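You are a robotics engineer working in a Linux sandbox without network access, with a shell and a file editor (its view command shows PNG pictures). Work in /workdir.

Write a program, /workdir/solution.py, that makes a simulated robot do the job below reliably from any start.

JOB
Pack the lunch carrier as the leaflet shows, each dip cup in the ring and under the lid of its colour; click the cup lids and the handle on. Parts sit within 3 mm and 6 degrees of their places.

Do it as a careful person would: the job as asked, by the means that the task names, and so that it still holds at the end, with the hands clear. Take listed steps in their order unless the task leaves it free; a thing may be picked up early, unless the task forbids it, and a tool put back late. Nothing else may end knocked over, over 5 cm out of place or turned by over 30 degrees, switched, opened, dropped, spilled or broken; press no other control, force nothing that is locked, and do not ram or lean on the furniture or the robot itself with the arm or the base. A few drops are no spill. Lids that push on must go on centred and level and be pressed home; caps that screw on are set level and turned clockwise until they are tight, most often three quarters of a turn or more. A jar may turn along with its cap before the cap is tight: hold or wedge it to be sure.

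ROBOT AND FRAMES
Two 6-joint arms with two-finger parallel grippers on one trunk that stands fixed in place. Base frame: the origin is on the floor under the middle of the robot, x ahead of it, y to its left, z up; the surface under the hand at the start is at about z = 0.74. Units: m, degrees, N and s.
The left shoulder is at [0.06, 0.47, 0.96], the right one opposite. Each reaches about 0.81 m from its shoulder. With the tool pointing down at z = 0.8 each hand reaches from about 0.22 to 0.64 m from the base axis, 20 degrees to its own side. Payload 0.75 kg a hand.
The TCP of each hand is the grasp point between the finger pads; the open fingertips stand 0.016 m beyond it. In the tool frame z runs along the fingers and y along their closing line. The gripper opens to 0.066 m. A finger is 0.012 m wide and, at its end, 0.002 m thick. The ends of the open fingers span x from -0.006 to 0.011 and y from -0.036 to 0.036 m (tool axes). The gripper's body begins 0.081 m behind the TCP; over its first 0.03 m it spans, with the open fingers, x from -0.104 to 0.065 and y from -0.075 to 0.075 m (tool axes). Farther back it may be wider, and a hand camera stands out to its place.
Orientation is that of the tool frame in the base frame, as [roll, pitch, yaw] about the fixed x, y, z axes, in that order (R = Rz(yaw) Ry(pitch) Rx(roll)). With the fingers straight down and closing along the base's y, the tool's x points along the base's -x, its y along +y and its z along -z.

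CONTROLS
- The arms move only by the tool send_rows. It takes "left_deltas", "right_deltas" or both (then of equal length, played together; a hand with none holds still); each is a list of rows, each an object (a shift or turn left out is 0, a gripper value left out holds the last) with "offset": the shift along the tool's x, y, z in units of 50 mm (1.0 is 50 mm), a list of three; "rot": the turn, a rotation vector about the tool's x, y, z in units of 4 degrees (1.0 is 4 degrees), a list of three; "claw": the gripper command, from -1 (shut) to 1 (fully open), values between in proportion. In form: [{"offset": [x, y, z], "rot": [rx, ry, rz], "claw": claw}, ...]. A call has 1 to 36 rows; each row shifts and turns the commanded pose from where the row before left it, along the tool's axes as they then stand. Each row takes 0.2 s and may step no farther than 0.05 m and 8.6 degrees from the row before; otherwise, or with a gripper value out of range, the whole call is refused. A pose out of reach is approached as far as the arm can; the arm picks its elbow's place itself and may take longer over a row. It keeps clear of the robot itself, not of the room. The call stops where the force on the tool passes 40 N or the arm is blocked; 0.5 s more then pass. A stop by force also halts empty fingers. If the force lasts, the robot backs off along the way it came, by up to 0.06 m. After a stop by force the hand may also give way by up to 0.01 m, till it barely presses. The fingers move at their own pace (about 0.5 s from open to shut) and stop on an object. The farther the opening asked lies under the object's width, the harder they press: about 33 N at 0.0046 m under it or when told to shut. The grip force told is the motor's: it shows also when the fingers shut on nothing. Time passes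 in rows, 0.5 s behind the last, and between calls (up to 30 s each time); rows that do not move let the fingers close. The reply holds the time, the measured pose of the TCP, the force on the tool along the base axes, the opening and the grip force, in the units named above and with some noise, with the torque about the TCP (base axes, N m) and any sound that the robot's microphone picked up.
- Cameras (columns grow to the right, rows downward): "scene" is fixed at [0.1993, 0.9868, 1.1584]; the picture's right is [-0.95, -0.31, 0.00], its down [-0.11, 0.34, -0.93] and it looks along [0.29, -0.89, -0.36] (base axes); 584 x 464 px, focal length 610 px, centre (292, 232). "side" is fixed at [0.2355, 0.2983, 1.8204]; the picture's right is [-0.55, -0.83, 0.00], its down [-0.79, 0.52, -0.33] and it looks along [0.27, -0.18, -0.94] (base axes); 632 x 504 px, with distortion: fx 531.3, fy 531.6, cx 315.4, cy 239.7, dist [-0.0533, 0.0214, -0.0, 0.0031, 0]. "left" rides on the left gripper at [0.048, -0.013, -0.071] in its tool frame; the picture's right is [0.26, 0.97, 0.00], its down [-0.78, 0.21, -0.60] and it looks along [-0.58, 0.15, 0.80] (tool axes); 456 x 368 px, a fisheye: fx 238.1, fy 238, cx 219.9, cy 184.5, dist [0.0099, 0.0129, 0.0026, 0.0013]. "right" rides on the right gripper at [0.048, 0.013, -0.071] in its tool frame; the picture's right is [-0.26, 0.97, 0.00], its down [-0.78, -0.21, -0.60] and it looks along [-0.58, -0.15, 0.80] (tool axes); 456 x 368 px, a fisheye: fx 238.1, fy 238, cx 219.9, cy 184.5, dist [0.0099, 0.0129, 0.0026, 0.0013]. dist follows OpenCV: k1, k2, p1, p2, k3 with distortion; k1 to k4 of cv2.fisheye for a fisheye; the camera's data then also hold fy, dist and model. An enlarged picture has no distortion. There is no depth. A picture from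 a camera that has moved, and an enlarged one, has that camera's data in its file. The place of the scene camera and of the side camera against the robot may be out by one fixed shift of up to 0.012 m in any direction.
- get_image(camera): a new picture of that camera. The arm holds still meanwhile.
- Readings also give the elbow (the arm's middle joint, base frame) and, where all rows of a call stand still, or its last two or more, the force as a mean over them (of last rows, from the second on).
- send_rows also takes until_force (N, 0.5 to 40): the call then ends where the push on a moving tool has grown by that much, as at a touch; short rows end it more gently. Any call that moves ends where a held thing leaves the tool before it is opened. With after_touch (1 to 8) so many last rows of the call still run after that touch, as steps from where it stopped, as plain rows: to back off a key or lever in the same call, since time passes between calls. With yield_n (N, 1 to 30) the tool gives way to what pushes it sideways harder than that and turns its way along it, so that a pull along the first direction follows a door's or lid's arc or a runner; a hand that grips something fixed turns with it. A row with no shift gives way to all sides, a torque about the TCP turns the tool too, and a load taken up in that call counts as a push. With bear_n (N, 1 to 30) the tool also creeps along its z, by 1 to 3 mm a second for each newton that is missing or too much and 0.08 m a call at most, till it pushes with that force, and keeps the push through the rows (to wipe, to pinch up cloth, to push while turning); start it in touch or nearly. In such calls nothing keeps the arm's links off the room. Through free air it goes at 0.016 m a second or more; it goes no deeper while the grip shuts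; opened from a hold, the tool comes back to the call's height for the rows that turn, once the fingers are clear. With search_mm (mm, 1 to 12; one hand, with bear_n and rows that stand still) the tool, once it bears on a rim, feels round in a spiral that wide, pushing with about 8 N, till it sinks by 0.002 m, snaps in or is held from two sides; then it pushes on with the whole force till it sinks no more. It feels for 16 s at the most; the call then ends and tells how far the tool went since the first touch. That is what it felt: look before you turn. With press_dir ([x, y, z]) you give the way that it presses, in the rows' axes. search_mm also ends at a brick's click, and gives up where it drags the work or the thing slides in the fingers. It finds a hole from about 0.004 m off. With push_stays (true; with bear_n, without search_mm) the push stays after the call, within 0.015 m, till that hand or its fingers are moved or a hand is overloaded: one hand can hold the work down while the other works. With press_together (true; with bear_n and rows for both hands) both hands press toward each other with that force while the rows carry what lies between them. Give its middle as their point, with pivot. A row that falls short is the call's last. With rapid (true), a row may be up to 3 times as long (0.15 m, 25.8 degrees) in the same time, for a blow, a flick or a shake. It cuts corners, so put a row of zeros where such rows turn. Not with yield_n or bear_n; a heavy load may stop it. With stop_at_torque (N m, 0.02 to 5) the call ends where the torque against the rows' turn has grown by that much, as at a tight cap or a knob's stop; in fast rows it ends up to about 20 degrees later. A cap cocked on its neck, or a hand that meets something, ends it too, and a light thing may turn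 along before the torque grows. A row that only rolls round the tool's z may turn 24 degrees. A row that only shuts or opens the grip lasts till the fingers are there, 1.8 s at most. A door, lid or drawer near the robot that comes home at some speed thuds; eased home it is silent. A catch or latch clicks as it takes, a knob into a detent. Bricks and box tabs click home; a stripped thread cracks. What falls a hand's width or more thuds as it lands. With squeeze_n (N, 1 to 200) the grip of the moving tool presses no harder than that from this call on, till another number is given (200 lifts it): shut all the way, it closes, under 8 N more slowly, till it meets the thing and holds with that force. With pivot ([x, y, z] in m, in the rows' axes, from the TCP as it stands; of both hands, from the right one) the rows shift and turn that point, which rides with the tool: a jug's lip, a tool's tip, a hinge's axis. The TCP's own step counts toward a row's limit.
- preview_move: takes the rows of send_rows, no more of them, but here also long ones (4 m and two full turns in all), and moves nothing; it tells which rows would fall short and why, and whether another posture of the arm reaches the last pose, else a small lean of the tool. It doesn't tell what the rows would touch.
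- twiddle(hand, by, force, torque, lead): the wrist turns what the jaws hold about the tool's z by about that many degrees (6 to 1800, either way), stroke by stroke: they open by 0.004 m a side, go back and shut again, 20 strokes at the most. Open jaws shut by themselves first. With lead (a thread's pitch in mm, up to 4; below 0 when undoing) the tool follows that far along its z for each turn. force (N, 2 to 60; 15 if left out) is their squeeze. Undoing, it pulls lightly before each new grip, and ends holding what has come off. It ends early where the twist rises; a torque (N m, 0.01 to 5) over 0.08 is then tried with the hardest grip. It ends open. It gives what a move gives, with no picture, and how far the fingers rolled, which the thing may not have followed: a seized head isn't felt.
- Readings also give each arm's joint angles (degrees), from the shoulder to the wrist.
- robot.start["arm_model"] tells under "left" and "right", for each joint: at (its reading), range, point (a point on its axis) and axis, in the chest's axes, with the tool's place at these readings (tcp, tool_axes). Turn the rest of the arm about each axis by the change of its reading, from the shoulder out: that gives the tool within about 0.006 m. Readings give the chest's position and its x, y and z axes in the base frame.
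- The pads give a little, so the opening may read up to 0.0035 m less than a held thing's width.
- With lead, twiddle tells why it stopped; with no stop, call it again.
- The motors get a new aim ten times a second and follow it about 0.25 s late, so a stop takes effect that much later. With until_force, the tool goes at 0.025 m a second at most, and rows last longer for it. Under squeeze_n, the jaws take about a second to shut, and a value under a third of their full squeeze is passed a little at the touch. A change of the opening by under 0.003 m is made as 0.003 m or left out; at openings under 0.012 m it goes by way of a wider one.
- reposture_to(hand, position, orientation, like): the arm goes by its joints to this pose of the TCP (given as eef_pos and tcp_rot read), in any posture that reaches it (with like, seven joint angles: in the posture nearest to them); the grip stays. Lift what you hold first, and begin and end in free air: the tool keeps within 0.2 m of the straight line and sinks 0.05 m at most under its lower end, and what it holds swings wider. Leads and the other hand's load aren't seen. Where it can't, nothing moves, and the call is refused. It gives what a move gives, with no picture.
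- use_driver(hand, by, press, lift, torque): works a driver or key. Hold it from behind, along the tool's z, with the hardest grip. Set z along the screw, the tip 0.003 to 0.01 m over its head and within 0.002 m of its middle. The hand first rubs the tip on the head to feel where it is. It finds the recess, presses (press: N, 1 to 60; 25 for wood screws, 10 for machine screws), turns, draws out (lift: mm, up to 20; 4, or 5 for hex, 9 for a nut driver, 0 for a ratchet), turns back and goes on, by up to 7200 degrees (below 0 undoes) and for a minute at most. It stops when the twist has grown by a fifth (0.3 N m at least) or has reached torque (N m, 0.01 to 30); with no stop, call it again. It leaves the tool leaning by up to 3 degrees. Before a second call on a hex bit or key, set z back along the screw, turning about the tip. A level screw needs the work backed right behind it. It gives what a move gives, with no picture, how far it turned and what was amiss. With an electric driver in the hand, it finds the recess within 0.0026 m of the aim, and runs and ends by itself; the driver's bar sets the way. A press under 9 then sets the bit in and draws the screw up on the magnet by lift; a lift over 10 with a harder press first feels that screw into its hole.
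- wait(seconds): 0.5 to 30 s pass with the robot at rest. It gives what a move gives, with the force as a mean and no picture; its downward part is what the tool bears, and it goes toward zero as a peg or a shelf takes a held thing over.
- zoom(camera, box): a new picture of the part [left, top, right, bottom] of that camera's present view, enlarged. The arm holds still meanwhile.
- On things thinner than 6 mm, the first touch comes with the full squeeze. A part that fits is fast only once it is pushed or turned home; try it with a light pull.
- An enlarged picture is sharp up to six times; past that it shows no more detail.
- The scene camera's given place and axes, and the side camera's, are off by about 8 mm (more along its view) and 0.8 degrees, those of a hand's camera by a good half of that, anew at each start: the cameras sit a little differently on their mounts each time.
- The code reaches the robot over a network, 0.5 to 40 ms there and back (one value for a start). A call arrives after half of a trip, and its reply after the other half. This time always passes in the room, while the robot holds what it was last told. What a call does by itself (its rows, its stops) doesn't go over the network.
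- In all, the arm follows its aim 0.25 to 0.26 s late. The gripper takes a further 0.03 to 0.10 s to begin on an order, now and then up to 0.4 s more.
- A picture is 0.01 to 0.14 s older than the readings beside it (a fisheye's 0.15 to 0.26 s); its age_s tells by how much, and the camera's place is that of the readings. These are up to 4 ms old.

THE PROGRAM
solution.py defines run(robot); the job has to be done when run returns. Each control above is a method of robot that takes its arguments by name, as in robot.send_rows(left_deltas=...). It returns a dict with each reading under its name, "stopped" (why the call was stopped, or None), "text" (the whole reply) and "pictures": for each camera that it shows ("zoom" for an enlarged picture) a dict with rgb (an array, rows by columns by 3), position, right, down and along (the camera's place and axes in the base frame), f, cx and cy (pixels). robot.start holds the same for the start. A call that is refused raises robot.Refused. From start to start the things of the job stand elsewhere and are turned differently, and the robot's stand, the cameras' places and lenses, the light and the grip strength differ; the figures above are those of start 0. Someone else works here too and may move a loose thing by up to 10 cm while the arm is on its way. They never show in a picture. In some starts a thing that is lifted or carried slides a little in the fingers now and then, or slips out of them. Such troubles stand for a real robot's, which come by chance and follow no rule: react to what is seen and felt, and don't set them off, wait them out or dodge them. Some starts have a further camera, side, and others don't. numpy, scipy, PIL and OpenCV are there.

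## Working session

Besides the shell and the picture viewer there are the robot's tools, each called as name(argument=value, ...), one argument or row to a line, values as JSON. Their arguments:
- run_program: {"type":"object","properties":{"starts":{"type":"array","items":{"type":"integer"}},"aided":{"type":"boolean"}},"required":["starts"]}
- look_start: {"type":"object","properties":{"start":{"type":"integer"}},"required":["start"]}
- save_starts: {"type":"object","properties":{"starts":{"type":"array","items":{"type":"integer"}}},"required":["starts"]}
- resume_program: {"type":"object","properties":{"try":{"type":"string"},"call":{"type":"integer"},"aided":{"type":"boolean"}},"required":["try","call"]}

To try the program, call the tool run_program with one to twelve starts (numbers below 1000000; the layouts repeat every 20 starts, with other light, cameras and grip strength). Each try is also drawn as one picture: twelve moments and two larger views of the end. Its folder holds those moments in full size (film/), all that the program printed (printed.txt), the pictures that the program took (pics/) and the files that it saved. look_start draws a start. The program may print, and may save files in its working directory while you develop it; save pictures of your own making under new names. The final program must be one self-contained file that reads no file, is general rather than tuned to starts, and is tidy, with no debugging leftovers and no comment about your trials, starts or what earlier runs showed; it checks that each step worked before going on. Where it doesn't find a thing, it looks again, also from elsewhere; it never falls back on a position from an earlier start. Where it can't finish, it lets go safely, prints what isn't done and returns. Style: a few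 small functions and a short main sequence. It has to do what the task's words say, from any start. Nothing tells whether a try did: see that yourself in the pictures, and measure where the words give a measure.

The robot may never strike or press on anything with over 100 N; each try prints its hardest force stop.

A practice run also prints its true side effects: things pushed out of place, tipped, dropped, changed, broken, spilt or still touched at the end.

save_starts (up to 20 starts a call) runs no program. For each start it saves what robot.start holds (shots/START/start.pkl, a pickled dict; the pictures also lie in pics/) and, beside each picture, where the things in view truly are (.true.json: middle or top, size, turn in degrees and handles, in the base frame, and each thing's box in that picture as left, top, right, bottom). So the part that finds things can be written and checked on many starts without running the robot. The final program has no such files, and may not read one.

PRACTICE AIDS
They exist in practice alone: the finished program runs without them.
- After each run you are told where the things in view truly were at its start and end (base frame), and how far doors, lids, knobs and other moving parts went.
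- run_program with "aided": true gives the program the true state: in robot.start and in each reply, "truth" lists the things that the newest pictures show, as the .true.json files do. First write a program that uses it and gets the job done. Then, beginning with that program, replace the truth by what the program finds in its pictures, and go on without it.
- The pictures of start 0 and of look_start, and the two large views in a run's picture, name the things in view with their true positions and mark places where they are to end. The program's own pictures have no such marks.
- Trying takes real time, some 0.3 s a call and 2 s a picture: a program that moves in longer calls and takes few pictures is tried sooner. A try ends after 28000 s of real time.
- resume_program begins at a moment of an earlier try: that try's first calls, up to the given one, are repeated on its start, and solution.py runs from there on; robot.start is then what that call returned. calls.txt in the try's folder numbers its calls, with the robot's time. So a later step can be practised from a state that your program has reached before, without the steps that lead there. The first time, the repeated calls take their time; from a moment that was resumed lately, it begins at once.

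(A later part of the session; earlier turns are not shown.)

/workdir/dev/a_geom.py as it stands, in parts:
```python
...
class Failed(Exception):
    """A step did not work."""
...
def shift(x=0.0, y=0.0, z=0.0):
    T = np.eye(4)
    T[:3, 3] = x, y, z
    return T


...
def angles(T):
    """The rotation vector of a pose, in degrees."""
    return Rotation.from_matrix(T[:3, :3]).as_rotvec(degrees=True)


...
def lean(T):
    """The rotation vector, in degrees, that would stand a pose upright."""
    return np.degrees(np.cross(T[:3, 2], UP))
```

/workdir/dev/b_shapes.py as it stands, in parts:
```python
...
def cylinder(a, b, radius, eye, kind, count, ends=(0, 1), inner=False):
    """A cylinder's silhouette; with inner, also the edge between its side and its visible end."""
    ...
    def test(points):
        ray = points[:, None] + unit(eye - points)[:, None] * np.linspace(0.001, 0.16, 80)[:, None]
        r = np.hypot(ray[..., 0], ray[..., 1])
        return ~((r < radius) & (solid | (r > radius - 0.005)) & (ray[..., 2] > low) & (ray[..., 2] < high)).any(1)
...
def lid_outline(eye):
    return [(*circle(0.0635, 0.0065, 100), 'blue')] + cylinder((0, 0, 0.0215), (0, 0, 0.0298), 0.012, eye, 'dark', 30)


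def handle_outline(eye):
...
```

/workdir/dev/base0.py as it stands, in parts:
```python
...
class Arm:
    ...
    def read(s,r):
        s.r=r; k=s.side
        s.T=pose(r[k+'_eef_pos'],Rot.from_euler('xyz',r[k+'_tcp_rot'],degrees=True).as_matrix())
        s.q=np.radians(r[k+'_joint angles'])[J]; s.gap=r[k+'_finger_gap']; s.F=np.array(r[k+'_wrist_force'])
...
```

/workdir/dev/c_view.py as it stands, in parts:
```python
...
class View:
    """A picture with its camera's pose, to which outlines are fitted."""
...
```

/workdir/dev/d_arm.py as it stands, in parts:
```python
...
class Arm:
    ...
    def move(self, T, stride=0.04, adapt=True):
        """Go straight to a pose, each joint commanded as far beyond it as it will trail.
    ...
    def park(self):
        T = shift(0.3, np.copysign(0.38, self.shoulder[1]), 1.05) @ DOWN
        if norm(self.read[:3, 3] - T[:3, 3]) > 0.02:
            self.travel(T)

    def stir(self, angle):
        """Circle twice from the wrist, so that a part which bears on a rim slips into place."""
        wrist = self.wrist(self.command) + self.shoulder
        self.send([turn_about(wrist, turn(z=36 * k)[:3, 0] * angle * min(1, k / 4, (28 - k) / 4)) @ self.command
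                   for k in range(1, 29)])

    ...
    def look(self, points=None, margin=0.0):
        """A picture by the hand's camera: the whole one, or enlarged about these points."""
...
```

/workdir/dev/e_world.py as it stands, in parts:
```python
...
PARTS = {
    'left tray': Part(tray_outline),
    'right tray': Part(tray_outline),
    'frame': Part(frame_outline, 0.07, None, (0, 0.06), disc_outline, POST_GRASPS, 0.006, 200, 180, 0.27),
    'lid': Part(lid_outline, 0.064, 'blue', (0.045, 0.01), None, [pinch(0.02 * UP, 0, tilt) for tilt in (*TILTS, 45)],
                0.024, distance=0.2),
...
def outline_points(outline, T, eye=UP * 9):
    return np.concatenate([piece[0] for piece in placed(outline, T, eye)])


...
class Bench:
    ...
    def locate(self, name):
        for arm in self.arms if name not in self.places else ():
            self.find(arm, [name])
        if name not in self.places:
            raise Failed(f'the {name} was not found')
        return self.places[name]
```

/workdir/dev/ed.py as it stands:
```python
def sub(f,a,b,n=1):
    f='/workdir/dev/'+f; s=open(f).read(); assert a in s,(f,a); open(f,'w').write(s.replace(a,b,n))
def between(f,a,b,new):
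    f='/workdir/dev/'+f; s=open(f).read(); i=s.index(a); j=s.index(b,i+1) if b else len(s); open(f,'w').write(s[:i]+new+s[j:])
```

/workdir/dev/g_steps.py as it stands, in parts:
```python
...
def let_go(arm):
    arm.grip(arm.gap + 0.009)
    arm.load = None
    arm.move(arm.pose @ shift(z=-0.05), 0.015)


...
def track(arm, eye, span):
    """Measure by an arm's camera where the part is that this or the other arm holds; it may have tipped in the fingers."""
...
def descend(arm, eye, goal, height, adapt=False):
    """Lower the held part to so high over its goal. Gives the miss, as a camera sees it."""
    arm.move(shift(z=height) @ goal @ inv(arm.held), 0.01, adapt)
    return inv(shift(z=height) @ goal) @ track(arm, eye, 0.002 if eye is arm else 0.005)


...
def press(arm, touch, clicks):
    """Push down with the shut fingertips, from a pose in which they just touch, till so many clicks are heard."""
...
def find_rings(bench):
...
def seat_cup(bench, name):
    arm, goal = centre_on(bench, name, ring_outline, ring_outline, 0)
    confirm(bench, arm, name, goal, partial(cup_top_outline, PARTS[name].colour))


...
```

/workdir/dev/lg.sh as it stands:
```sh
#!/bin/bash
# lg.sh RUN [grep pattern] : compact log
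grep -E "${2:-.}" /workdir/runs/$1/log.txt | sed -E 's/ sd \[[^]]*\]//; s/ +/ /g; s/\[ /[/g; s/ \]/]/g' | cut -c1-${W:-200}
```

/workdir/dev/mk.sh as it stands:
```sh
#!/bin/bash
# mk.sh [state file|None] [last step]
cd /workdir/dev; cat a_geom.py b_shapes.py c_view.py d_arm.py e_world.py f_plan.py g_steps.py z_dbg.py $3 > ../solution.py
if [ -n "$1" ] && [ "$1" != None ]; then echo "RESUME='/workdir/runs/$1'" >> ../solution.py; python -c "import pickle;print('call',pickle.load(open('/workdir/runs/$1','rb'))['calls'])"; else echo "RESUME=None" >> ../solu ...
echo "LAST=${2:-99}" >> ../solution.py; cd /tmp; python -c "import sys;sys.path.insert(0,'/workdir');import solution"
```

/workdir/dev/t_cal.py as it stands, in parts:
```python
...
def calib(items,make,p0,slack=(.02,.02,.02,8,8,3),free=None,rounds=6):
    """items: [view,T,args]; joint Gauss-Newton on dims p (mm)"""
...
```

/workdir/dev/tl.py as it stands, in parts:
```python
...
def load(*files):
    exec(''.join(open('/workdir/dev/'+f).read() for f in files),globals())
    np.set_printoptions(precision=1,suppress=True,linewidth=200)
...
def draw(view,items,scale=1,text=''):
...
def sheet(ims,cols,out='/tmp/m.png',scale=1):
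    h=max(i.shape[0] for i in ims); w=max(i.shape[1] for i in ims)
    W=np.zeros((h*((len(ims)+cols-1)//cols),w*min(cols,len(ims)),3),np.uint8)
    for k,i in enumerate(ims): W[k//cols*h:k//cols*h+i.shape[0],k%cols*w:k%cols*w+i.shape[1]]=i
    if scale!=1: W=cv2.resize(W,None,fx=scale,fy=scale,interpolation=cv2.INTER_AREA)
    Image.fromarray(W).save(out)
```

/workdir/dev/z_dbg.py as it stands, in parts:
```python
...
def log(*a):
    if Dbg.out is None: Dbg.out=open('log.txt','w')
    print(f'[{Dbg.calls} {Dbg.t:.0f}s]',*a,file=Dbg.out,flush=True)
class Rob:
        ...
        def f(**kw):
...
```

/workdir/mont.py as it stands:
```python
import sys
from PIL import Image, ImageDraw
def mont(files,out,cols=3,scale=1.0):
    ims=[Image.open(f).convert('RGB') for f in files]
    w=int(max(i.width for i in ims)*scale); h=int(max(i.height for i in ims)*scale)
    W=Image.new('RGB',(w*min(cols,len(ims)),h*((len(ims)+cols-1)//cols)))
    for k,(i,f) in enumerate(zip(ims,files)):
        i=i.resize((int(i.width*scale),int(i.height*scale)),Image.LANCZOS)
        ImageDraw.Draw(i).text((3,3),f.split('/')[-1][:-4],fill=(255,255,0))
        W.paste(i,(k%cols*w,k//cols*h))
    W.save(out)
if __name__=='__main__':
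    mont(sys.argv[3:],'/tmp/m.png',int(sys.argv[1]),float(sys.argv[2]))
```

```bash
cd /workdir/dev; W=210 ./lg.sh 028_start1
```

```text
[420 0s] STEP 10 cap_cup ('green cap',) cpu 1
[420 0s] plan green cap 0.3s left start [430. 496.6 744.] yaw 45.0 lean [0. 0.] axis [0.21, 0.0, -0.98] goal [314.3 31.5 863.1] yaw -25.5 lean [0. 0.] clear 14 8
[421 621s] grip l (0.066,) gap 65.8 force 0.2
[422 621s] ANCHOR
[423 623s] move l hover_over to [279.3 79.9 1020.] miss [-0.8 -0.3 -1.7] 0.5deg q [4. 104. -160.] F [-1.2 2.2 -7.6] gap 65.8
[424 627s] move l hover_over to [420.4 487.1 1020.] miss [-2. -0.3 0.1] 0.4deg q [10. 74. -50.] F [-10. -0.4 -4.8] gap 65.8
[425 629s] move l hover_over to [420.4 487.1 824.6] miss [-0.7 0.2 -0.] 0.2deg q [16. 38. -59.] F [2.6 -1.3 5.4] gap 65.8
[426 629s] fit#1 examine<pick_up green cap q 0.74 [435.1 497.9 740.1] yaw 45.0 lean [-1. 0.2] moved [1.2 2. -4.8] | true [436. 496. 749.] yaw -153.0 tilt 0 foot [0.744, 0.755]
[427 630s] move l pick_up to [427.7 490.1 807.3] miss [1.2 -0.6 0.7] 0.4deg q [17. 35. -59.] F [-9.4 -0.6 3.8] gap 65.8
[428 631s] grip l (np.float64(0.055),) gap 54.7 force 0.1
[429 631s] fit#2 pick_up<fetch green cap q 0.75 [435.5 497.4 741.5] yaw 45.0 lean [-0.2 0.] moved [0.4 -0.1 1.4] | true [436. 496. 749.] yaw -153.0 tilt 0 foot [0.744, 0.755]
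[430 632s] move l pick_up to [431.8 493.6 784.3] miss [-0.6 -0.3 -0.2] 0.4deg q [19. 32. -61.] F [0.4 -1.1 4.5] gap 54.7
[431 634s] move l pick_up to [435.5 497.3 759.9] miss [1.1 0.8 0.6] 0.3deg q [21. 28. -63.] F [-11.3 -1.6 7.9] gap 54.9
[432 635s] grip l (0,) gap 38.1 force 18.4
[433 637s] move l pick_up to [437.9 498.5 800.5] miss [1.1 0.3 1.7] 0.7deg q [17. 33. -58.] F [-1.3 0.2 -7.6] gap 38.1
[434 639s] move l centre_on to [439. 498.8 1020.] miss [-2.3 0.7 1.7] 0.2deg q [10. 73. -47.] F [-0.5 0.1 -7.3] gap 38.1
[435 643s] move l centre_on to [316.2 29.7 1020.] miss [-2.1 1.4 -1.7] 0.3deg q [8. 82. -38.] F [-6.5 15.1 -7.] gap 38.1
[436 645s] move l centre_on to [316.2 29.7 952.1] miss [-0.6 -0.2 -4.9] 0.5deg q [9. 70. -39.] F [0.9 -3.5 4.8] gap 38.1
[437 645s] fit#3 track<centre_on green cap q 0.74 [313.7 31. 928.5] yaw -25.6 lean [-0.6 -0.6] moved [-0.4 -0.4 -0.1] | true [312. 26. 937.] yaw 136.0 tilt 0 foot [0.931, 0.943]
[438 645s] fit#4 see_past<centre_on green cup q 0.70 [315.6 31.9 861.6] yaw -25.5 lean [-0.1 -0.2] moved [0.3 0.4 -1.8] | true [313. 27. 858.] yaw -84.0 tilt 0 foot [0.845, 0.872]
[439 647s] move l descend to [317.2 31. 910.1] miss [-0.9 -0.2 -0.5] 0.3deg q [9. 63. -41.] F [1.5 -2.5 5.2] gap 38.1
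[440 647s] fit#5 track<descend green cap q 0.73 [314.5 32.1 891.1] yaw -25.5 lean [-0.3 -0.2] moved [-0.2 0.4 -0.] | true [313. 28. 899.] yaw 136.0 tilt 0 foot [0.893, 0.905]
[440 647s] MISS green cap h 30 [-1.1 -0.3 -0.5] [0.2 0.3 -0.]
[441 647s] fit#6 see_past<centre_on green cup q 0.78 [315.7 31.9 862.1] yaw -25.5 lean [-0. 0.] moved [0.1 0. 0.4] | true [313. 27. 858.] yaw -84.0 tilt 0 foot [0.845, 0.872]
[442 648s] move l descend to [317.3 31. 890.4] miss [-0.3 -1.1 -2.2] 0.3deg q [10. 60. -41.] F [1.2 -3.2 4.5] gap 38.1
[443 648s] fit#7 track<descend green cap q 0.63 [315.1 31.3 870.] yaw -25.6 lean [-0.1 -0.2] moved [-0.2 0.4 0.] | true [313. 27. 877.] yaw 136.0 tilt 0 foot [0.872, 0.883]
[443 648s] MISS green cap h 10 [-0.3 -0.8 -2.1] [0. 0.2 -0.1]
[444 650s] move l centre_on to [317.6 31. 882.9] miss [0.5 -1.5 2.7] 0.5deg q [10. 59. -41.] F [1.6 -2.7 7.6] gap 38.1
[446 656s] fit#8 track<centre_on green cap q 0.68 [317.4 31.7 863.6] yaw -25.3 lean [0.4 -0.1] moved [0.6 0.2 -0.5] | true [315. 27. 872.] yaw 138.0 tilt 1 foot [0.866, 0.878]
[447 657s] grip l (0.0468,) gap 46.7 force 0.0
[448 659s] move l let_go to [308.8 36.3 930.5] miss [0.2 -0.6 -0.8] 0.3deg q [9. 64. -41.] F [0.3 1. -7.2] gap 46.7
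[449 659s] fit#9 confirm<cap_cup green cap q 0.63 [316.6 31.9 864.] yaw -25.5 lean [-0.2 -0.5] moved [-0.7 0.2 1.1] | true [315. 27. 872.] yaw 138.0 tilt 0 foot [0.866, 0.877]
[450 661s] grip l (0,) gap 0.0 force 25.4
[451 662s] move l press to [319.9 30.3 910.5] miss [0.9 -0.2 3.5] 0.4deg q [1. 80. -34.] F [-9. 15.5 -2.] gap 0.0
[452 663s] move l press to [319.9 30.3 898.5] miss [0.5 0.3 -0.3] 0.1deg q [1. 78. -34.] F [2.5 -3. 4.6] gap 0.0
[453 664s] move l press to [319.9 30.3 890.5] miss [-0. 0.1 1.2] 0.2deg q [1. 77. -34.] F [4.4 -5.7 10.7] gap 0.0
[454 665s] PRESS [0.1 -0.2 1.] [-0.5 -0.2 -0.1] F [4.2 -8.1 17.7] | true [315. 26. 871.] yaw 138.0 tilt 0 foot [0.865, 0.877]
[455 666s] PRESS [-0. -0.6 0.9] [-1. -0.4 -0.1] F [4. -5.1 21.8] | true [315. 26. 871.] yaw 138.0 tilt 1 foot [0.865, 0.877]
[456 666s] SOUND heard 'snap'
[456 666s] HEARD heard: snap
[456 666s] PRESS [0.3 -0.9 0.1] [-1.3 -0.6 -0.1] F [2.4 -2.3 27.8] | true [315. 26. 870.] yaw 138.0 tilt 1 foot [0.864, 0.876]
[457 668s] move l press to [319.9 30.3 910.5] miss [0.2 0.2 -1.7] 0.2deg q [1. 80. -34.] F [-3.3 2.2 -6.9] gap 0.0
[457 668s] STEP 11 lower_on ('lid',) cpu 3
[457 668s] plan lid 0.5s right start [505.7 -125.2 746.] yaw 45.0 lean [-0. 0.] axis [0.21, 0.0, -0.98] goal [283.9 46.1 880.1] yaw 66.5 lean [0. 0.] clear 44 21
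[458 670s] move l park to [320.1 30.5 1020.] miss [-0.6 0.7 0.9] 0.1deg q [1. 101. -34.] F [-10.9 18.6 -8.9] gap 0.0
[459 673s] move l park to [300. 380. 1050.] miss [-4.5 2.3 2.7] 0.7deg q [1. 89. -21.] F [8.9 -5.6 4.4] gap 0.0
[460 674s] grip r (0.066,) gap 65.9 force 0.0
[461 675s] ANCHOR
[462 678s] move r hover_over to [482. -148.9 1020.] miss [-1.5 0.2 3.1] 0.2deg q [4. 81. -11.] F [-13.7 -10.4 -5.9] gap 65.9
[463 680s] move r hover_over to [482. -148.9 869.9] miss [-1.5 -0.9 -0.3] 0.2deg q [5. 55. -12.] F [2. 1.7 4.9] gap 65.9
[464 680s] fit#10 examine<pick_up lid q 0.76 [508.2 -126.5 745.1] yaw 45.0 lean [0. 0.6] moved [2. 0.4 -0.6] | true [508. -125. 759.] yaw 84.0 tilt 0 foot [0.744, 0.775]
[465 681s] move r pick_up to [500.6 -133.8 830.4] miss [0.1 -0.2 -0.5] 0.7deg q [5. 54. -12.] F [-10.8 -8.8 1.7] gap 65.9
[466 682s] grip r (np.float64(0.04),) gap 39.8 force 0.1
[467 682s] fit#11 pick_up<fetch lid q 0.71 [508.4 -126.1 746.2] yaw 45.0 lean [0.2 0.3] moved [0.4 0.4 1.1] | true [508. -125. 759.] yaw 84.0 tilt 0 foot [0.744, 0.775]
[468 684s] move r pick_up to [504.4 -129.6 807.] miss [0.7 -0.4 -0.5] 0.5deg q [4. 52. -11.] F [-11. -8.5 2.7] gap 39.8
[469 685s] move r pick_up to [508.2 -126. 782.5] miss [-0.7 -0.6 -0.6] 0.4deg q [5. 49. -12.] F [-11.7 -8. 4.3] gap 39.8
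[470 686s] grip r (0,) gap 23.7 force 33.0
[471 688s] move r pick_up to [508.4 -125.8 822.1] miss [-4.2 -2.6 -11.8] 1.3deg q [5. 54. -12.] F [1. 0.8 -8.1] gap 23.7
[472 690s] move r lower_on to [504.2 -128.4 1020.] miss [-1. 0.9 0.9] 0.3deg q [4. 88. -10.] F [-18.2 -13.4 -9.2] gap 23.7
[473 693s] move r lower_on to [284. 46.3 1020.] miss [0.9 -1.2 1.4] 0.3deg q [3. 87. -2.] F [-7.7 -18.6 -7.2] gap 23.7
[474 694s] move r lower_on to [284. 46.3 969.] miss [0.9 2.4 -4.2] 0.2deg q [3. 76. -3.] F [10.2 21.2 1.7] gap 23.7
[475 695s] grip l (0.066,) gap 65.8 force 0.0
[476 700s] move l watch to [255.9 254.9 1020.] miss [3.1 -1.6 4.9] 1.1deg q [-16. 69. 57.] F [-5.9 5.6 -3.8] gap 65.8
[477 702s] move l watch to [255.9 254.9 949.5] miss [1.3 0.4 0.9] 0.3deg q [-19. 55. 63.] F [-0.3 -1. 5.7] gap 65.8
[478 702s] fit#12 track<watch lid q 0.53 [283.8 59.7 926.] yaw 66.5 lean [1.1 -0.3] moved [0.9 9.8 3.5] | true [285. 51. 943.] yaw 105.0 tilt 1 foot [0.927, 0.959]
[478 702s] fit#13 track<watch lid q 0.53 [283.8 59.7 926.] yaw 66.5 lean [1.1 -0.3] moved [0.9 9.8 3.5] | true [285. 51. 943.] yaw 105.0 tilt 1 foot [0.927, 0.959]
[479 702s] fit#14 see_past<watch frame q 0.60 [280.5 44.1 737.2] yaw -174.4 lean [0.1 -0.3] moved [-0.2 -1.8 -0.6] | true [282. 41. 824.] yaw 6.0 tilt 0 foot [0.74, 0.908]
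[480 702s] fit#15 track<watch lid q 0.53 [283.6 60.1 927.] yaw 66.5 lean [0.9 -0.1] moved [0.8 0.6 0.8] | true [285. 51. 943.] yaw 105.0 tilt 1 foot [0.927, 0.959]
[480 702s] fit#16 track<watch lid q 0.53 [283.6 60.1 927.] yaw 66.5 lean [0.9 -0.1] moved [0.8 0.6 0.8] | true [285. 51. 943.] yaw 105.0 tilt 1 foot [0.927, 0.959]
[481 704s] move r descend to [282.6 32.4 949.6] miss [0.2 0.3 0.4] 0.3deg q [4. 69. -3.] F [9.1 18.9 0.4] gap 23.7
[482 704s] fit#17 track<descend lid q 0.54 [282.3 45.1 910.9] yaw 65.7 lean [-0.1 -0.3] moved [0.1 -0.4 0.3] | true [284. 35. 927.] yaw 104.0 tilt 1 foot [0.909, 0.944]
[482 704s] fit#18 track<descend lid q 0.54 [282.3 45.1 910.9] yaw 65.7 lean [-0.1 -0.3] moved [0.6 -0.5 0.6] | true [284. 35. 927.] yaw 104.0 tilt 1 foot [0.909, 0.944]
[482 704s] MISS lid h 33 [0.9 -0.4 -1.1] [0.3 0.1 0.1]
[483 706s] move r descend to [281.9 32. 932.1] miss [0.4 0.5 3.1] 0.3deg q [3. 66. -2.] F [1.7 1.3 4.2] gap 23.7
[484 706s] fit#19 track<descend lid q 0.63 [281.7 42.3 895.6] yaw 65.7 lean [-0.2 -0.1] moved [0.2 -2.6 -0.8] | true [283. 35. 912.] yaw 104.0 tilt 2 foot [0.894, 0.929]
[484 706s] MISS lid h 14 [-1.8 -1. 2.5] [0.2 -0.2 0.1]
[485 707s] move r steer to [282.3 32.5 949.2] miss [-0.1 -0.1 -2.5] 0.4deg q [3. 68. -2.] F [1.7 2.3 -6.7] gap 23.7
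[486 708s] move r descend to [282.1 34.7 932.7] miss [-0.8 1.2 0.3] 0.3deg q [3. 66. -2.] F [1.3 1.1 4.6] gap 23.7
[487 708s] fit#20 track<descend lid q 0.63 [280.5 45.4 893.5] yaw 65.8 lean [-0.1 0.2] moved [0.2 -0.1 -0.] | true [282. 38. 910.] yaw 105.0 tilt 2 foot [0.892, 0.928]
[487 708s] MISS lid h 14 [0.5 1.4 0.4] [-0.2 -0.2 0.2]
[488 710s] move r steer to [281.2 35.9 947.] miss [0.2 0.1 -2.2] 0.5deg q [3. 68. -2.] F [0. 0.6 -8.7] gap 23.7
[489 711s] move r descend to [282.4 34.9 932.5] miss [-0.7 0.1 1.4] 0.3deg q [3. 66. -2.] F [1.4 2. 3.7] gap 23.7
[490 711s] fit#21 track<descend lid q 0.61 [280.9 44.8 894.7] yaw 65.7 lean [0.2 0.] moved [0.1 0.6 0.3] | true [283. 37. 911.] yaw 104.0 tilt 1 foot [0.894, 0.928]
[490 711s] MISS lid h 14 [0.2 0.7 1.7] [-0.1 0.2 0.1]
[491 712s] move r descend to [282.3 34.4 921.2] miss [0.2 0.7 3.9] 0.2deg q [3. 64. -2.] F [-1.6 1.3 6.5] gap 23.5
[492 712s] fit#22 track<descend lid q 0.31 [281.8 41.3 882.8] yaw 65.7 lean [-0.5 0.8] moved [0.9 -4.1 -2.4] | true [283. 37. 902.] yaw 105.0 tilt 3 foot [0.882, 0.922]
[492 712s] fit#23 track<descend lid q 0.62 [281.3 42.5 885.] yaw 65.8 lean [4. -1.] moved [0.3 -0.8 -0.3] | true [283. 37. 902.] yaw 105.0 tilt 3 foot [0.882, 0.922]
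[492 712s] MISS lid h 3 [-1.8 -0.6 3.] [-0.8 4.1 0.2]
[493 714s] move r descend to [282. 34.1 914.6] miss [0.5 0.8 9.2] 0.9deg q [4. 56. -3.] F [4.2 14.6 3.7] gap 23.5
[494 714s] fit#24 track<descend lid q 0.38 [282.1 43.4 877.2] yaw 65.8 lean [-0.3 0.2] moved [0.6 -4. -2.5] | true [283. 38. 900.] yaw 105.0 tilt 4 foot [0.879, 0.921]
[494 714s] fit#25 track<descend lid q 0.58 [281.7 42.8 882.9] yaw 64.0 lean [5.3 0.2] moved [1. -0.3 0.6] | true [283. 38. 900.] yaw 105.0 tilt 4 foot [0.879, 0.921]
[494 714s] MISS lid h -4 [-1.4 -0.8 7.8] [-2.4 4.7 -1.5]
[494 714s] ERROR Traceback (most recent call last):
 File "solution.py", line 1232, in run
 step()
 ~~~~^^
 File "solution.py", line 1050, in lower_on
 raise Failed(f'the {name} is caught on its way down')
<run_path>.Failed: the lid is caught on its way down
```

```bash
cd /workdir/runs/028_start1; python /workdir/mont.py 3 1 f0012.jpg f0014.jpg f0021.jpg f0025.jpg f0010.jpg f0011.jpg
```

```text
(no output)
```

View /tmp/m.png

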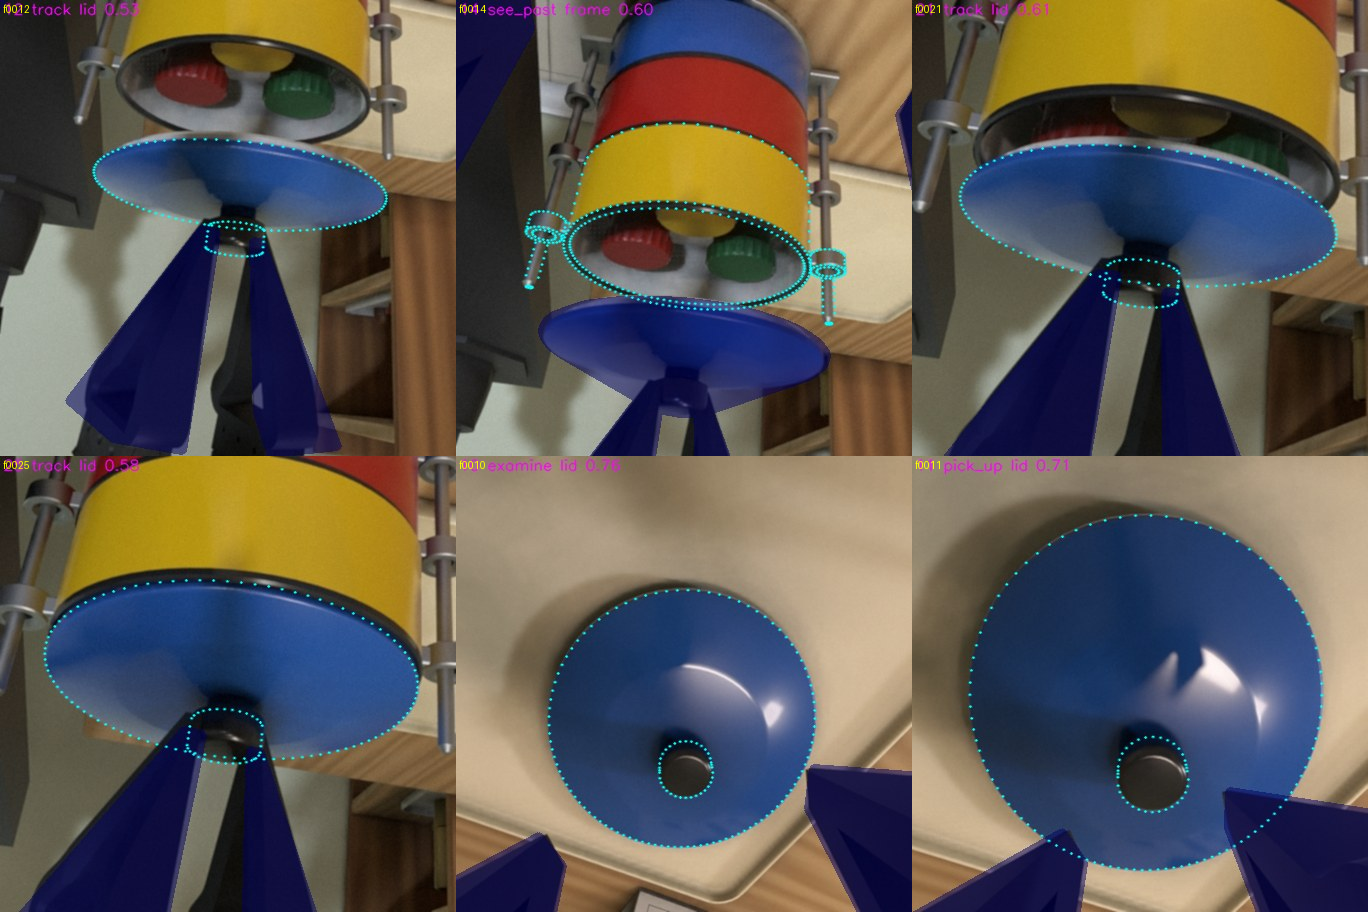

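```bash
cd /workdir/dev; cat t_cal.py tl.py; cd ../runs/028_start1; python - <<'E'
import pickle,cv2,numpy as np
F={f['n']:f for f in pickle.load(open('fits.pkl','rb'))}
ims=[cv2.resize(cv2.imdecode(F[n]['jpg'],1)[::-1,::-1,::-1],None,fx=1.7,fy=1.7,interpolation=cv2.INTER_CUBIC) for n in (15,17)]
ims=[np.uint8(255*(i/255)**.7) for i in ims]
cv2.imwrite('/tmp/m.png',np.hstack(ims))
E
```

```text
exec(open('/workdir/dev/tl.py').read()); load('a_geom.py','b_shapes.py','c_view.py','d_arm.py','e_world.py')
np.set_printoptions(precision=2)
def calib(items,make,p0,slack=(.02,.02,.02,8,8,3),free=None,rounds=6):
    """items: [view,T,args]; joint Gauss-Newton on dims p (mm)"""
    p=np.array(p0,float); free=list(range(len(p))) if free is None else free
    for it in range(rounds):
        H=np.eye(len(free))*.05; g=np.zeros(len(free)); Q=[]
        for item in items:
            v,T,args=item; o=make(p*1e-3,*args)
            T,q,_=v.fit(o,T,3 if it==0 else 1.5,slack); item[1]=T; Q.append(q)
            tr=list(v.trace(o,T)); pts,px,n=(np.concatenate([t[i] for t in tr]) for i in(1,2,3))
            w=2.0 if it<2 else 1.0
            off,wt,seen=map(np.concatenate,zip(*[v.edges(k,a,b,9) for k,_,a,b in tr]))
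            pull=wt*np.exp(-.5*(off/w)**2); m=pull.sum(1)/(pull.sum(1)+.15); tg=(pull*off).sum(1)/(pull.sum(1)+1e-12)
            G=np.stack([((v.project(pts+1e-5*e)-px)*n).sum(1)/1e-5 for e in np.eye(3)],1); J=np.c_[G,np.cross(pts-T[:3,3],G)]
            D=[]
            for k in free:
                pp=p.copy(); pp[k]+=1e-4; t2=list(v.trace(make(pp*1e-3,*args),T)); px2=np.concatenate([t[2] for t in t2])
                D.append(((px2-px)*n).sum(1)/1e-4 if len(px2)==len(px) else 0*tg)
            D=np.array(D).T; A=inv((J.T*m)@J+np.diag(1/np.r_[slack[:3],np.radians(slack[3:])]**2)); P=lambda X:X-J@(A@((J.T*m)@X))
            H+=(D.T*m)@P(D); g+=(D.T*m)@P(tg)
        p[free]+=np.linalg.solve(H,g)
    print(p,'+-',np.sqrt(np.diag(inv(H))),'Q',np.array(Q)); return p
import json,glob,pickle,sys,time
from PIL import Image
def load(*files):
    exec(''.join(open('/workdir/dev/'+f).read() for f in files),globals())
    np.set_printoptions(precision=1,suppress=True,linewidth=200)
def picfile(f):
    p=json.load(open(f[:-4]+'.json')); p['rgb']=np.array(Image.open(f).convert('RGB')); return p
def draw(view,items,scale=1,text=''):
    im=cv2.resize(np.ascontiguousarray(view.picture['rgb']),None,fx=scale,fy=scale,interpolation=cv2.INTER_CUBIC)
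    f=cv2.resize(view.free,None,fx=scale,fy=scale); im[f==0]=im[f==0]//2+np.uint8([0,0,60])
    for o,T,c in items:
        for k,_,px,n in view.trace(o,T):
            for p in px:
                if abs(p).max()<3000: cv2.circle(im,tuple(int(v) for v in np.round(((p+.5)*scale-.5)*16)),16,c,-1,cv2.LINE_AA,4)
    for i,l in enumerate(text.split('\n')): cv2.putText(im,l,(3,14+14*i),0,.45,(255,255,0),1,cv2.LINE_AA)
    return im
def sheet(ims,cols,out='/tmp/m.png',scale=1):
    h=max(i.shape[0] for i in ims); w=max(i.shape[1] for i in ims)
    W=np.zeros((h*((len(ims)+cols-1)//cols),w*min(cols,len(ims)),3),np.uint8)
    for k,i in enumerate(ims): W[k//cols*h:k//cols*h+i.shape[0],k%cols*w:k%cols*w+i.shape[1]]=i
    if scale!=1: W=cv2.resize(W,None,fx=scale,fy=scale,interpolation=cv2.INTER_AREA)
    Image.fromarray(W).save(out)
```

View /tmp/m.png

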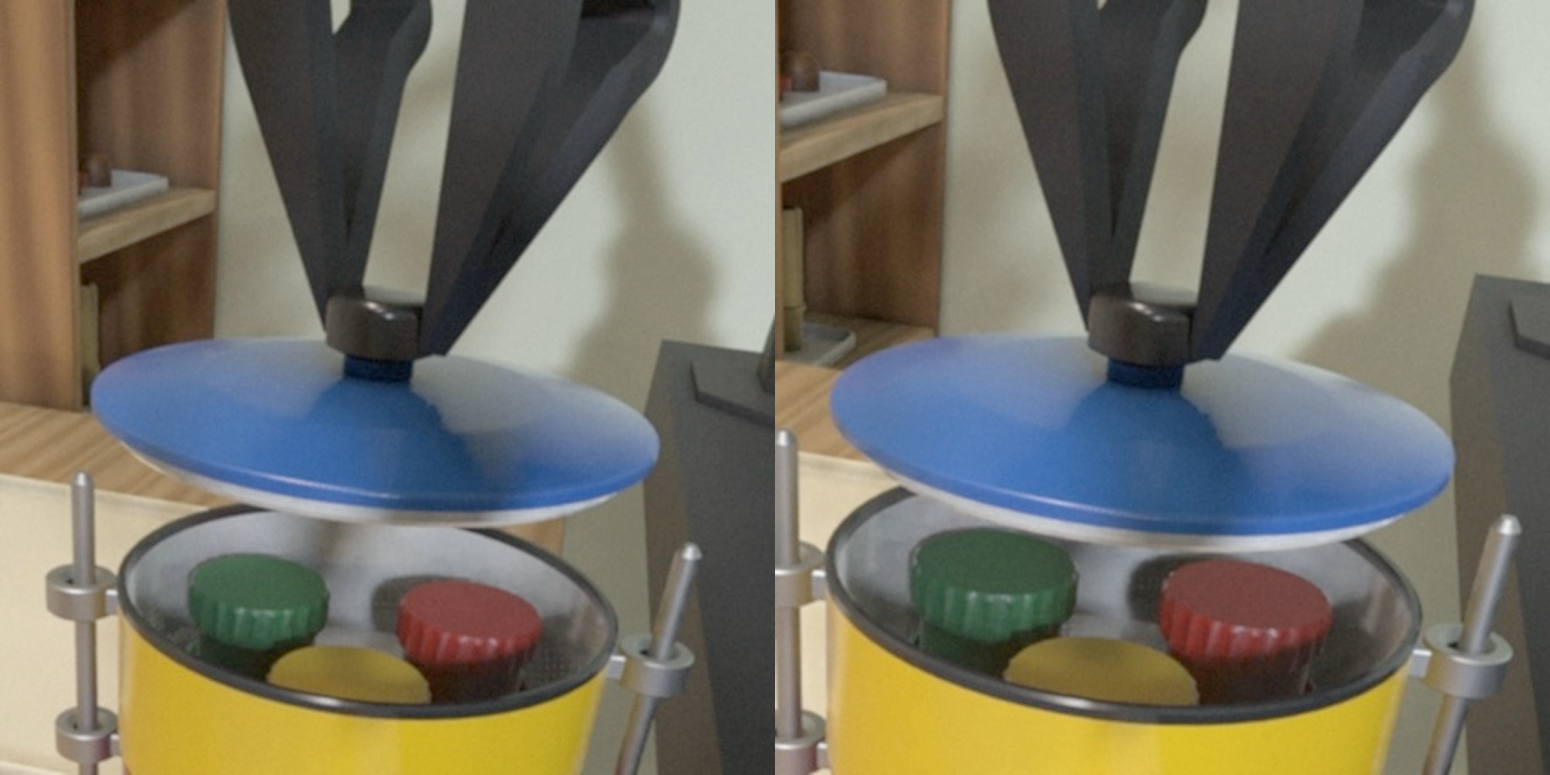

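```bash
cd /workdir/dev; cat > /tmp/c1.py <<'E'
exec(open('/workdir/dev/t_cal.py').read())
def views(run,test):
    for f in pickle.load(open(f'/workdir/runs/{run}/fits.pkl','rb')):
        if test(f):
            p=dict(f['pic']); p['rgb']=cv2.imdecode(f['jpg'],1); v=View(p,f['pose']); v.free=np.unpackbits(f['free'])[:v.free.size].reshape(v.free.shape); yield v,f
if __name__=='__main__':
  items=[[v,f['T'],()] for r in ('028_start1','024_start0','024_start2','024_start3','020_start0') for v,f in views(r,lambda f:f['name']=='lid' and f['q']>.5 and f['n'] not in (13,16,18) or (f['name']=='lid' and f['who']=='examine' and f['q']>.6))]
  print(len(items))
  def make(p):
    def o(eye): return cylinder((0,0,p[1]),(0,0,p[2]),p[0],eye,'blue',100)+cylinder((0,0,p[4]),(0,0,p[5]),p[3],eye,'dark',30)
    return o
  p=calib(items,make,[64,5,7.3,11.8,21,30],free=[2,3,4,5],slack=(.02,.02,.02,3,3,3))
  for v,T,_ in items: print(T[:3,3]*1e3,lean(T))
  sheet([draw(v,[(make(p*1e-3),T,(255,255,0))]) for v,T,_ in items[:9]],3)
E
OMP_NUM_THREADS=1 python /tmp/c1.py
```

```text
15
[64.    5.    7.48 11.89 21.54 29.4 ] +- [0.15 0.03 0.11 0.12] Q [0.76 0.77 0.57 0.6  0.62 0.66 0.67 0.65 0.61 0.56 0.76 0.72 0.78 0.77 0.75]
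[ 508.98 -126.    743.19] [ 0.53 -0.2   0.  ]
[ 508.97 -125.76  744.3 ] [ 0.5  -0.04  0.  ]
[284.33  55.81 924.98] [-0.19 -0.43  0.  ]
[284.04  56.05 925.96] [-0.38 -0.23  0.  ]
[282.75  39.4  909.25] [-1.09 -0.41  0.  ]
[282.2   37.5  893.96] [-1.26 -0.19  0.  ]
[280.94  41.08 892.  ] [-1.17  0.04  0.  ]
[281.39  40.01 893.1 ] [-0.79 -0.03  0.  ]
[281.93  38.1  883.39] [ 3.03 -1.2   0.  ]
[282.2   40.82 880.74] [ 6.   -0.07  0.  ]
[592.21 -86.17 741.97] [ 0.14 -0.73  0.  ]
[612.57 -92.16 739.26] [ 0.2  -0.75  0.  ]
[520.08 -98.19 741.16] [ 0.24 -0.52  0.  ]
[ 521.41 -101.88  741.85] [ 0.54 -0.44  0.  ]
[592.22 -85.97 741.68] [ 0.14 -0.73  0.  ]
```

View /tmp/m.png

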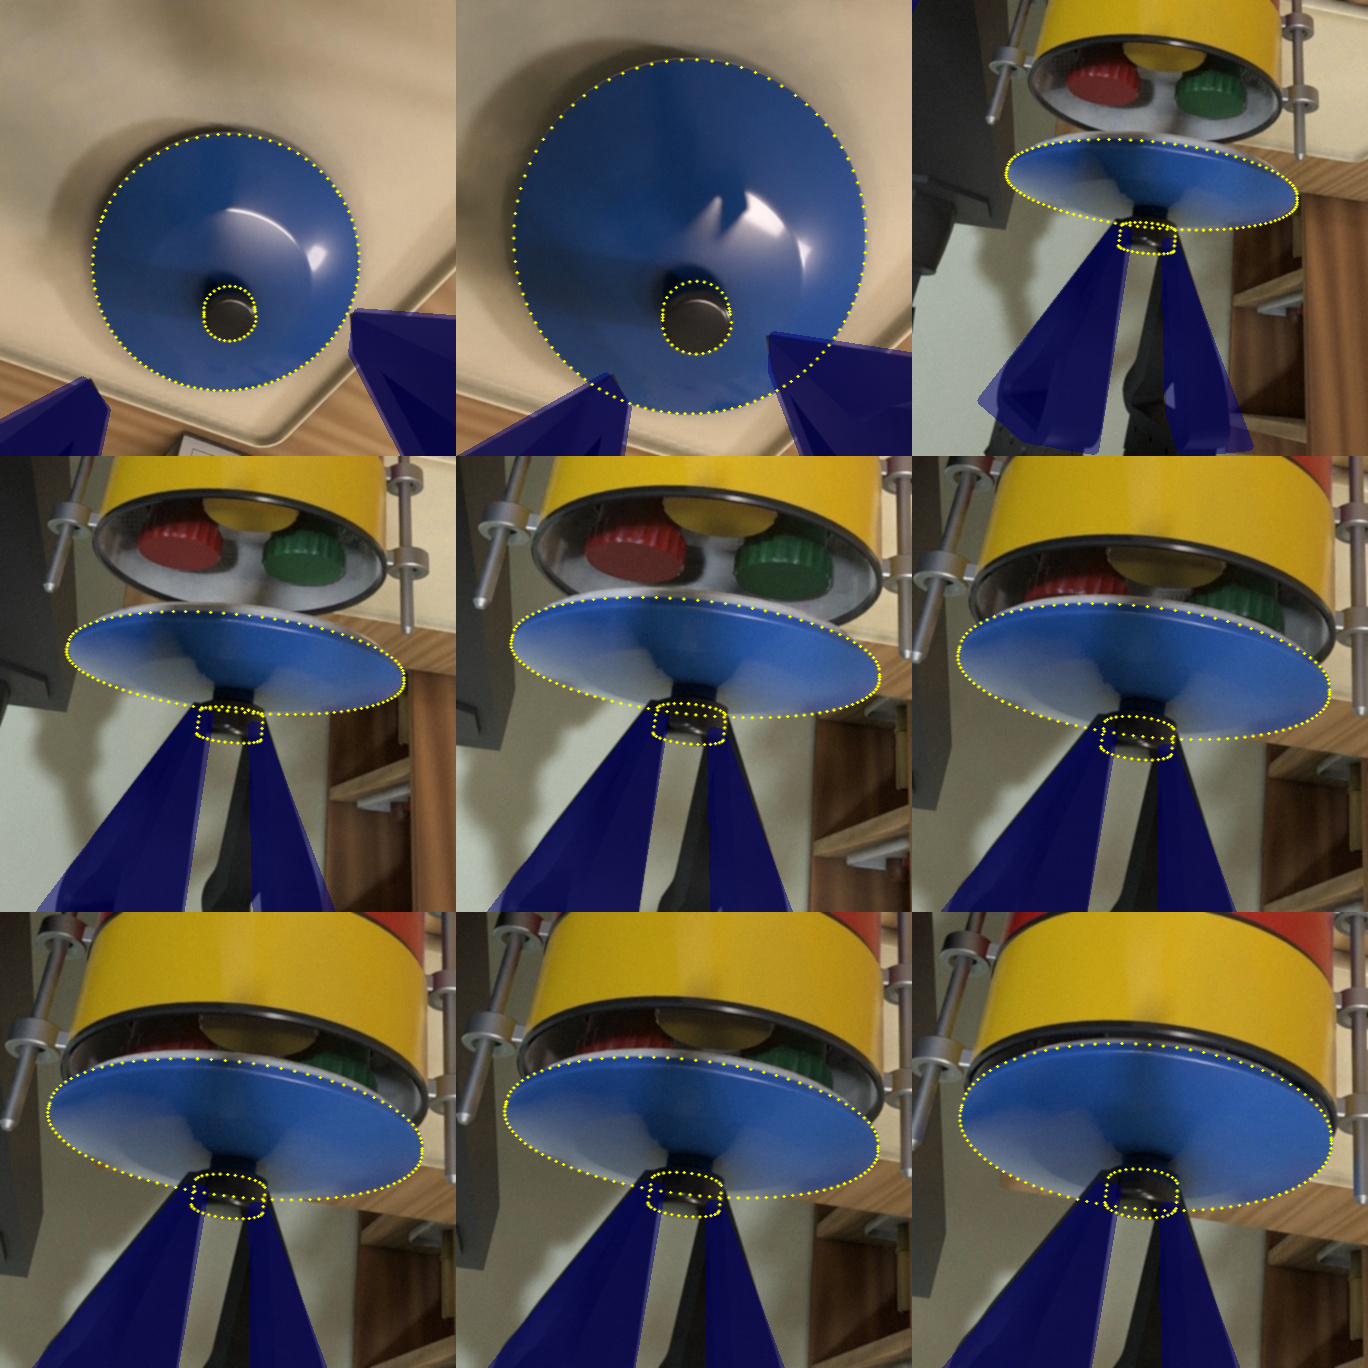

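```bash
cd /workdir/dev
cp /tmp/c1.py t_cal2.py; python - <<'E'
from ed import *
between('b_shapes.py','def lid_outline(','def handle_outline(','''def lid_outline(eye):
    return (cylinder((0, 0, 0.005), (0, 0, 0.0075), 0.064, eye, 'blue', 100)
            + cylinder((0, 0, 0.0215), (0, 0, 0.0294), 0.0119, eye, 'dark', 30))


''')
between('g_steps.py','def confirm(','def press(','''def proud(name, miss):
    """How far the highest side of a part stands over its place."""
    return miss[2, 3] + PARTS[name].radius * norm(miss[:2, 2])


def settle(arm, eye, goal, within):
    """Ease the held part into its seat, and let go of it."""
    tool = goal @ inv(arm.held)
    for height in 0.003, 0, -0.002:
        arm.move(shift(z=height) @ tool, 0.006, adapt=False)
        arm.stir(1.0)
        if proud(arm.load, inv(goal) @ track(arm, eye, 0.002 if eye is arm else 0.005)) < within:
            return let_go(arm)
    raise Failed(f'the {arm.load} does not slip into place')


def confirm(bench, eye, name, goal, outline, within=0.004):
    """Check that a part which has been let go sits at its goal, and count it as packed."""
    bench.stack.pop(name, None)
    T, quality, _ = eye.look(outline_points(outline, goal), 0.008).locate(outline, [goal], 0.004, 3)
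    if quality < 0.45:
        raise Failed(f'the {name} is not seen at its place')
    bench.places[name], miss = T, inv(goal) @ T
    log('CONFIRM',name,miss[:3,3]*1e3,angles(miss),f'proud {proud(name,miss)*1e3:.1f}')
    if norm(miss[:2, 3]) > 0.004 or proud(name, miss) > within:
        raise Failed(f'the {name} does not sit well')
    bench.stack[name] = inv(bench.places['frame']) @ goal


''')
between('g_steps.py','    tool = goal @ inv(arm.held)\n    for height in 0.003, 0, -0.002:\n        arm.move(shift(z=height) @ tool, 0.006, adapt=False)\n        arm.stir(1.0)\n        miss','def seat_cup(','''    settle(arm, arm, goal, 0.004)
    return arm, goal


''')
between('g_steps.py','    for height in *np.arange(mouth - 0.01','def find_rings(','''    for height in np.arange(mouth - 0.01, 0.008, -0.035):
        if proud(name, descend(arm, eye, goal, height)) > 0.012:
            raise Failed(f'the {name} is caught on its way down')
    settle(arm, eye, goal, 0.012 if name == 'handle' else 0.005)
    confirm(bench, eye, name, goal, PARTS[name].outline, 0.012 if name == 'handle' else 0.004)
    eye.park()


''')
E
./mk.sh 028_start1/state11.pkl 99
```

```text
call 457
```

resume_program(
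  try="028_start1",
  call=457,
  aided=true,
)

```text
start 1: the program ran to its end; ended at 759 s after 64 calls; force stops 0; side effects: baon handle is still touched; picture: runs/029_start1/film.png
truly, at the start (base frame, m): carrier frame middle [0.486, 0.112, 0.824], turned -5.0 degrees; blue rice tin middle [0.35, 0.43, 0.769], turned -90.0 degrees; red adobo tin middle [0.51, 0.43, 0.769], turned -90.0 degrees; yellow dip tin middle [0.333, -0.108, 0.769], turned -84.0 degrees; red dip cup middle [0.572, 0.309, 0.757], turned 117.0 degrees; yellow dip cup middle [0.322, 0.306, 0.757], turned -108.0 degrees; green dip cup middle [0.465, 0.285, 0.757], turned -90.0 degrees; carrier lid middle [0.508, -0.125, 0.759], turned 83.0 degrees; red cup lid middle [0.397, 0.285, 0.749], turned -90.0 degrees; yellow cup lid middle [0.426, -0.373, 0.745], turned -71.0 degrees; green cup lid middle [0.543, -0.248, 0.749], turned -170.0 degrees; carrier handle middle [0.339, -0.294, 0.755], turned 118.0 degrees; carrier lid tray middle [0.43, -0.19, 0.748], turned -90.0 degrees; rice and adobo tray middle [0.43, 0.38, 0.746], turned -90.0 degrees
truly, at the end (base frame, m): carrier frame middle [0.282, 0.041, 0.824], turned 6.0 degrees; blue rice tin middle [0.281, 0.041, 0.772], turned -174.0 degrees; red adobo tin middle [0.282, 0.041, 0.817], turned -174.0 degrees; yellow dip tin middle [0.282, 0.041, 0.862], turned 6.0 degrees; red dip cup middle [0.256, 0.02, 0.858], turned -3.0 degrees; yellow dip cup middle [0.279, 0.074, 0.858], turned 21.0 degrees; green dip cup middle [0.314, 0.027, 0.858], turned -94.0 degrees; carrier lid middle [0.283, 0.041, 0.897], turned 105.0 degrees; red cup lid middle [0.256, 0.02, 0.871], turned 155.0 degrees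; yellow cup lid middle [0.279, 0.074, 0.871], turned 15.0 degrees; green cup lid middle [0.314, 0.027, 0.871], turned 138.0 degrees; carrier handle middle [0.328, -0.13, 0.989], turned -11.0 degrees; carrier lid tray middle [0.43, -0.19, 0.748], turned -90.0 degrees; rice and adobo tray middle [0.431, 0.38, 0.746], turned -90.0 degrees
step 12 Failed('the right arm stopped: out of reach')
```

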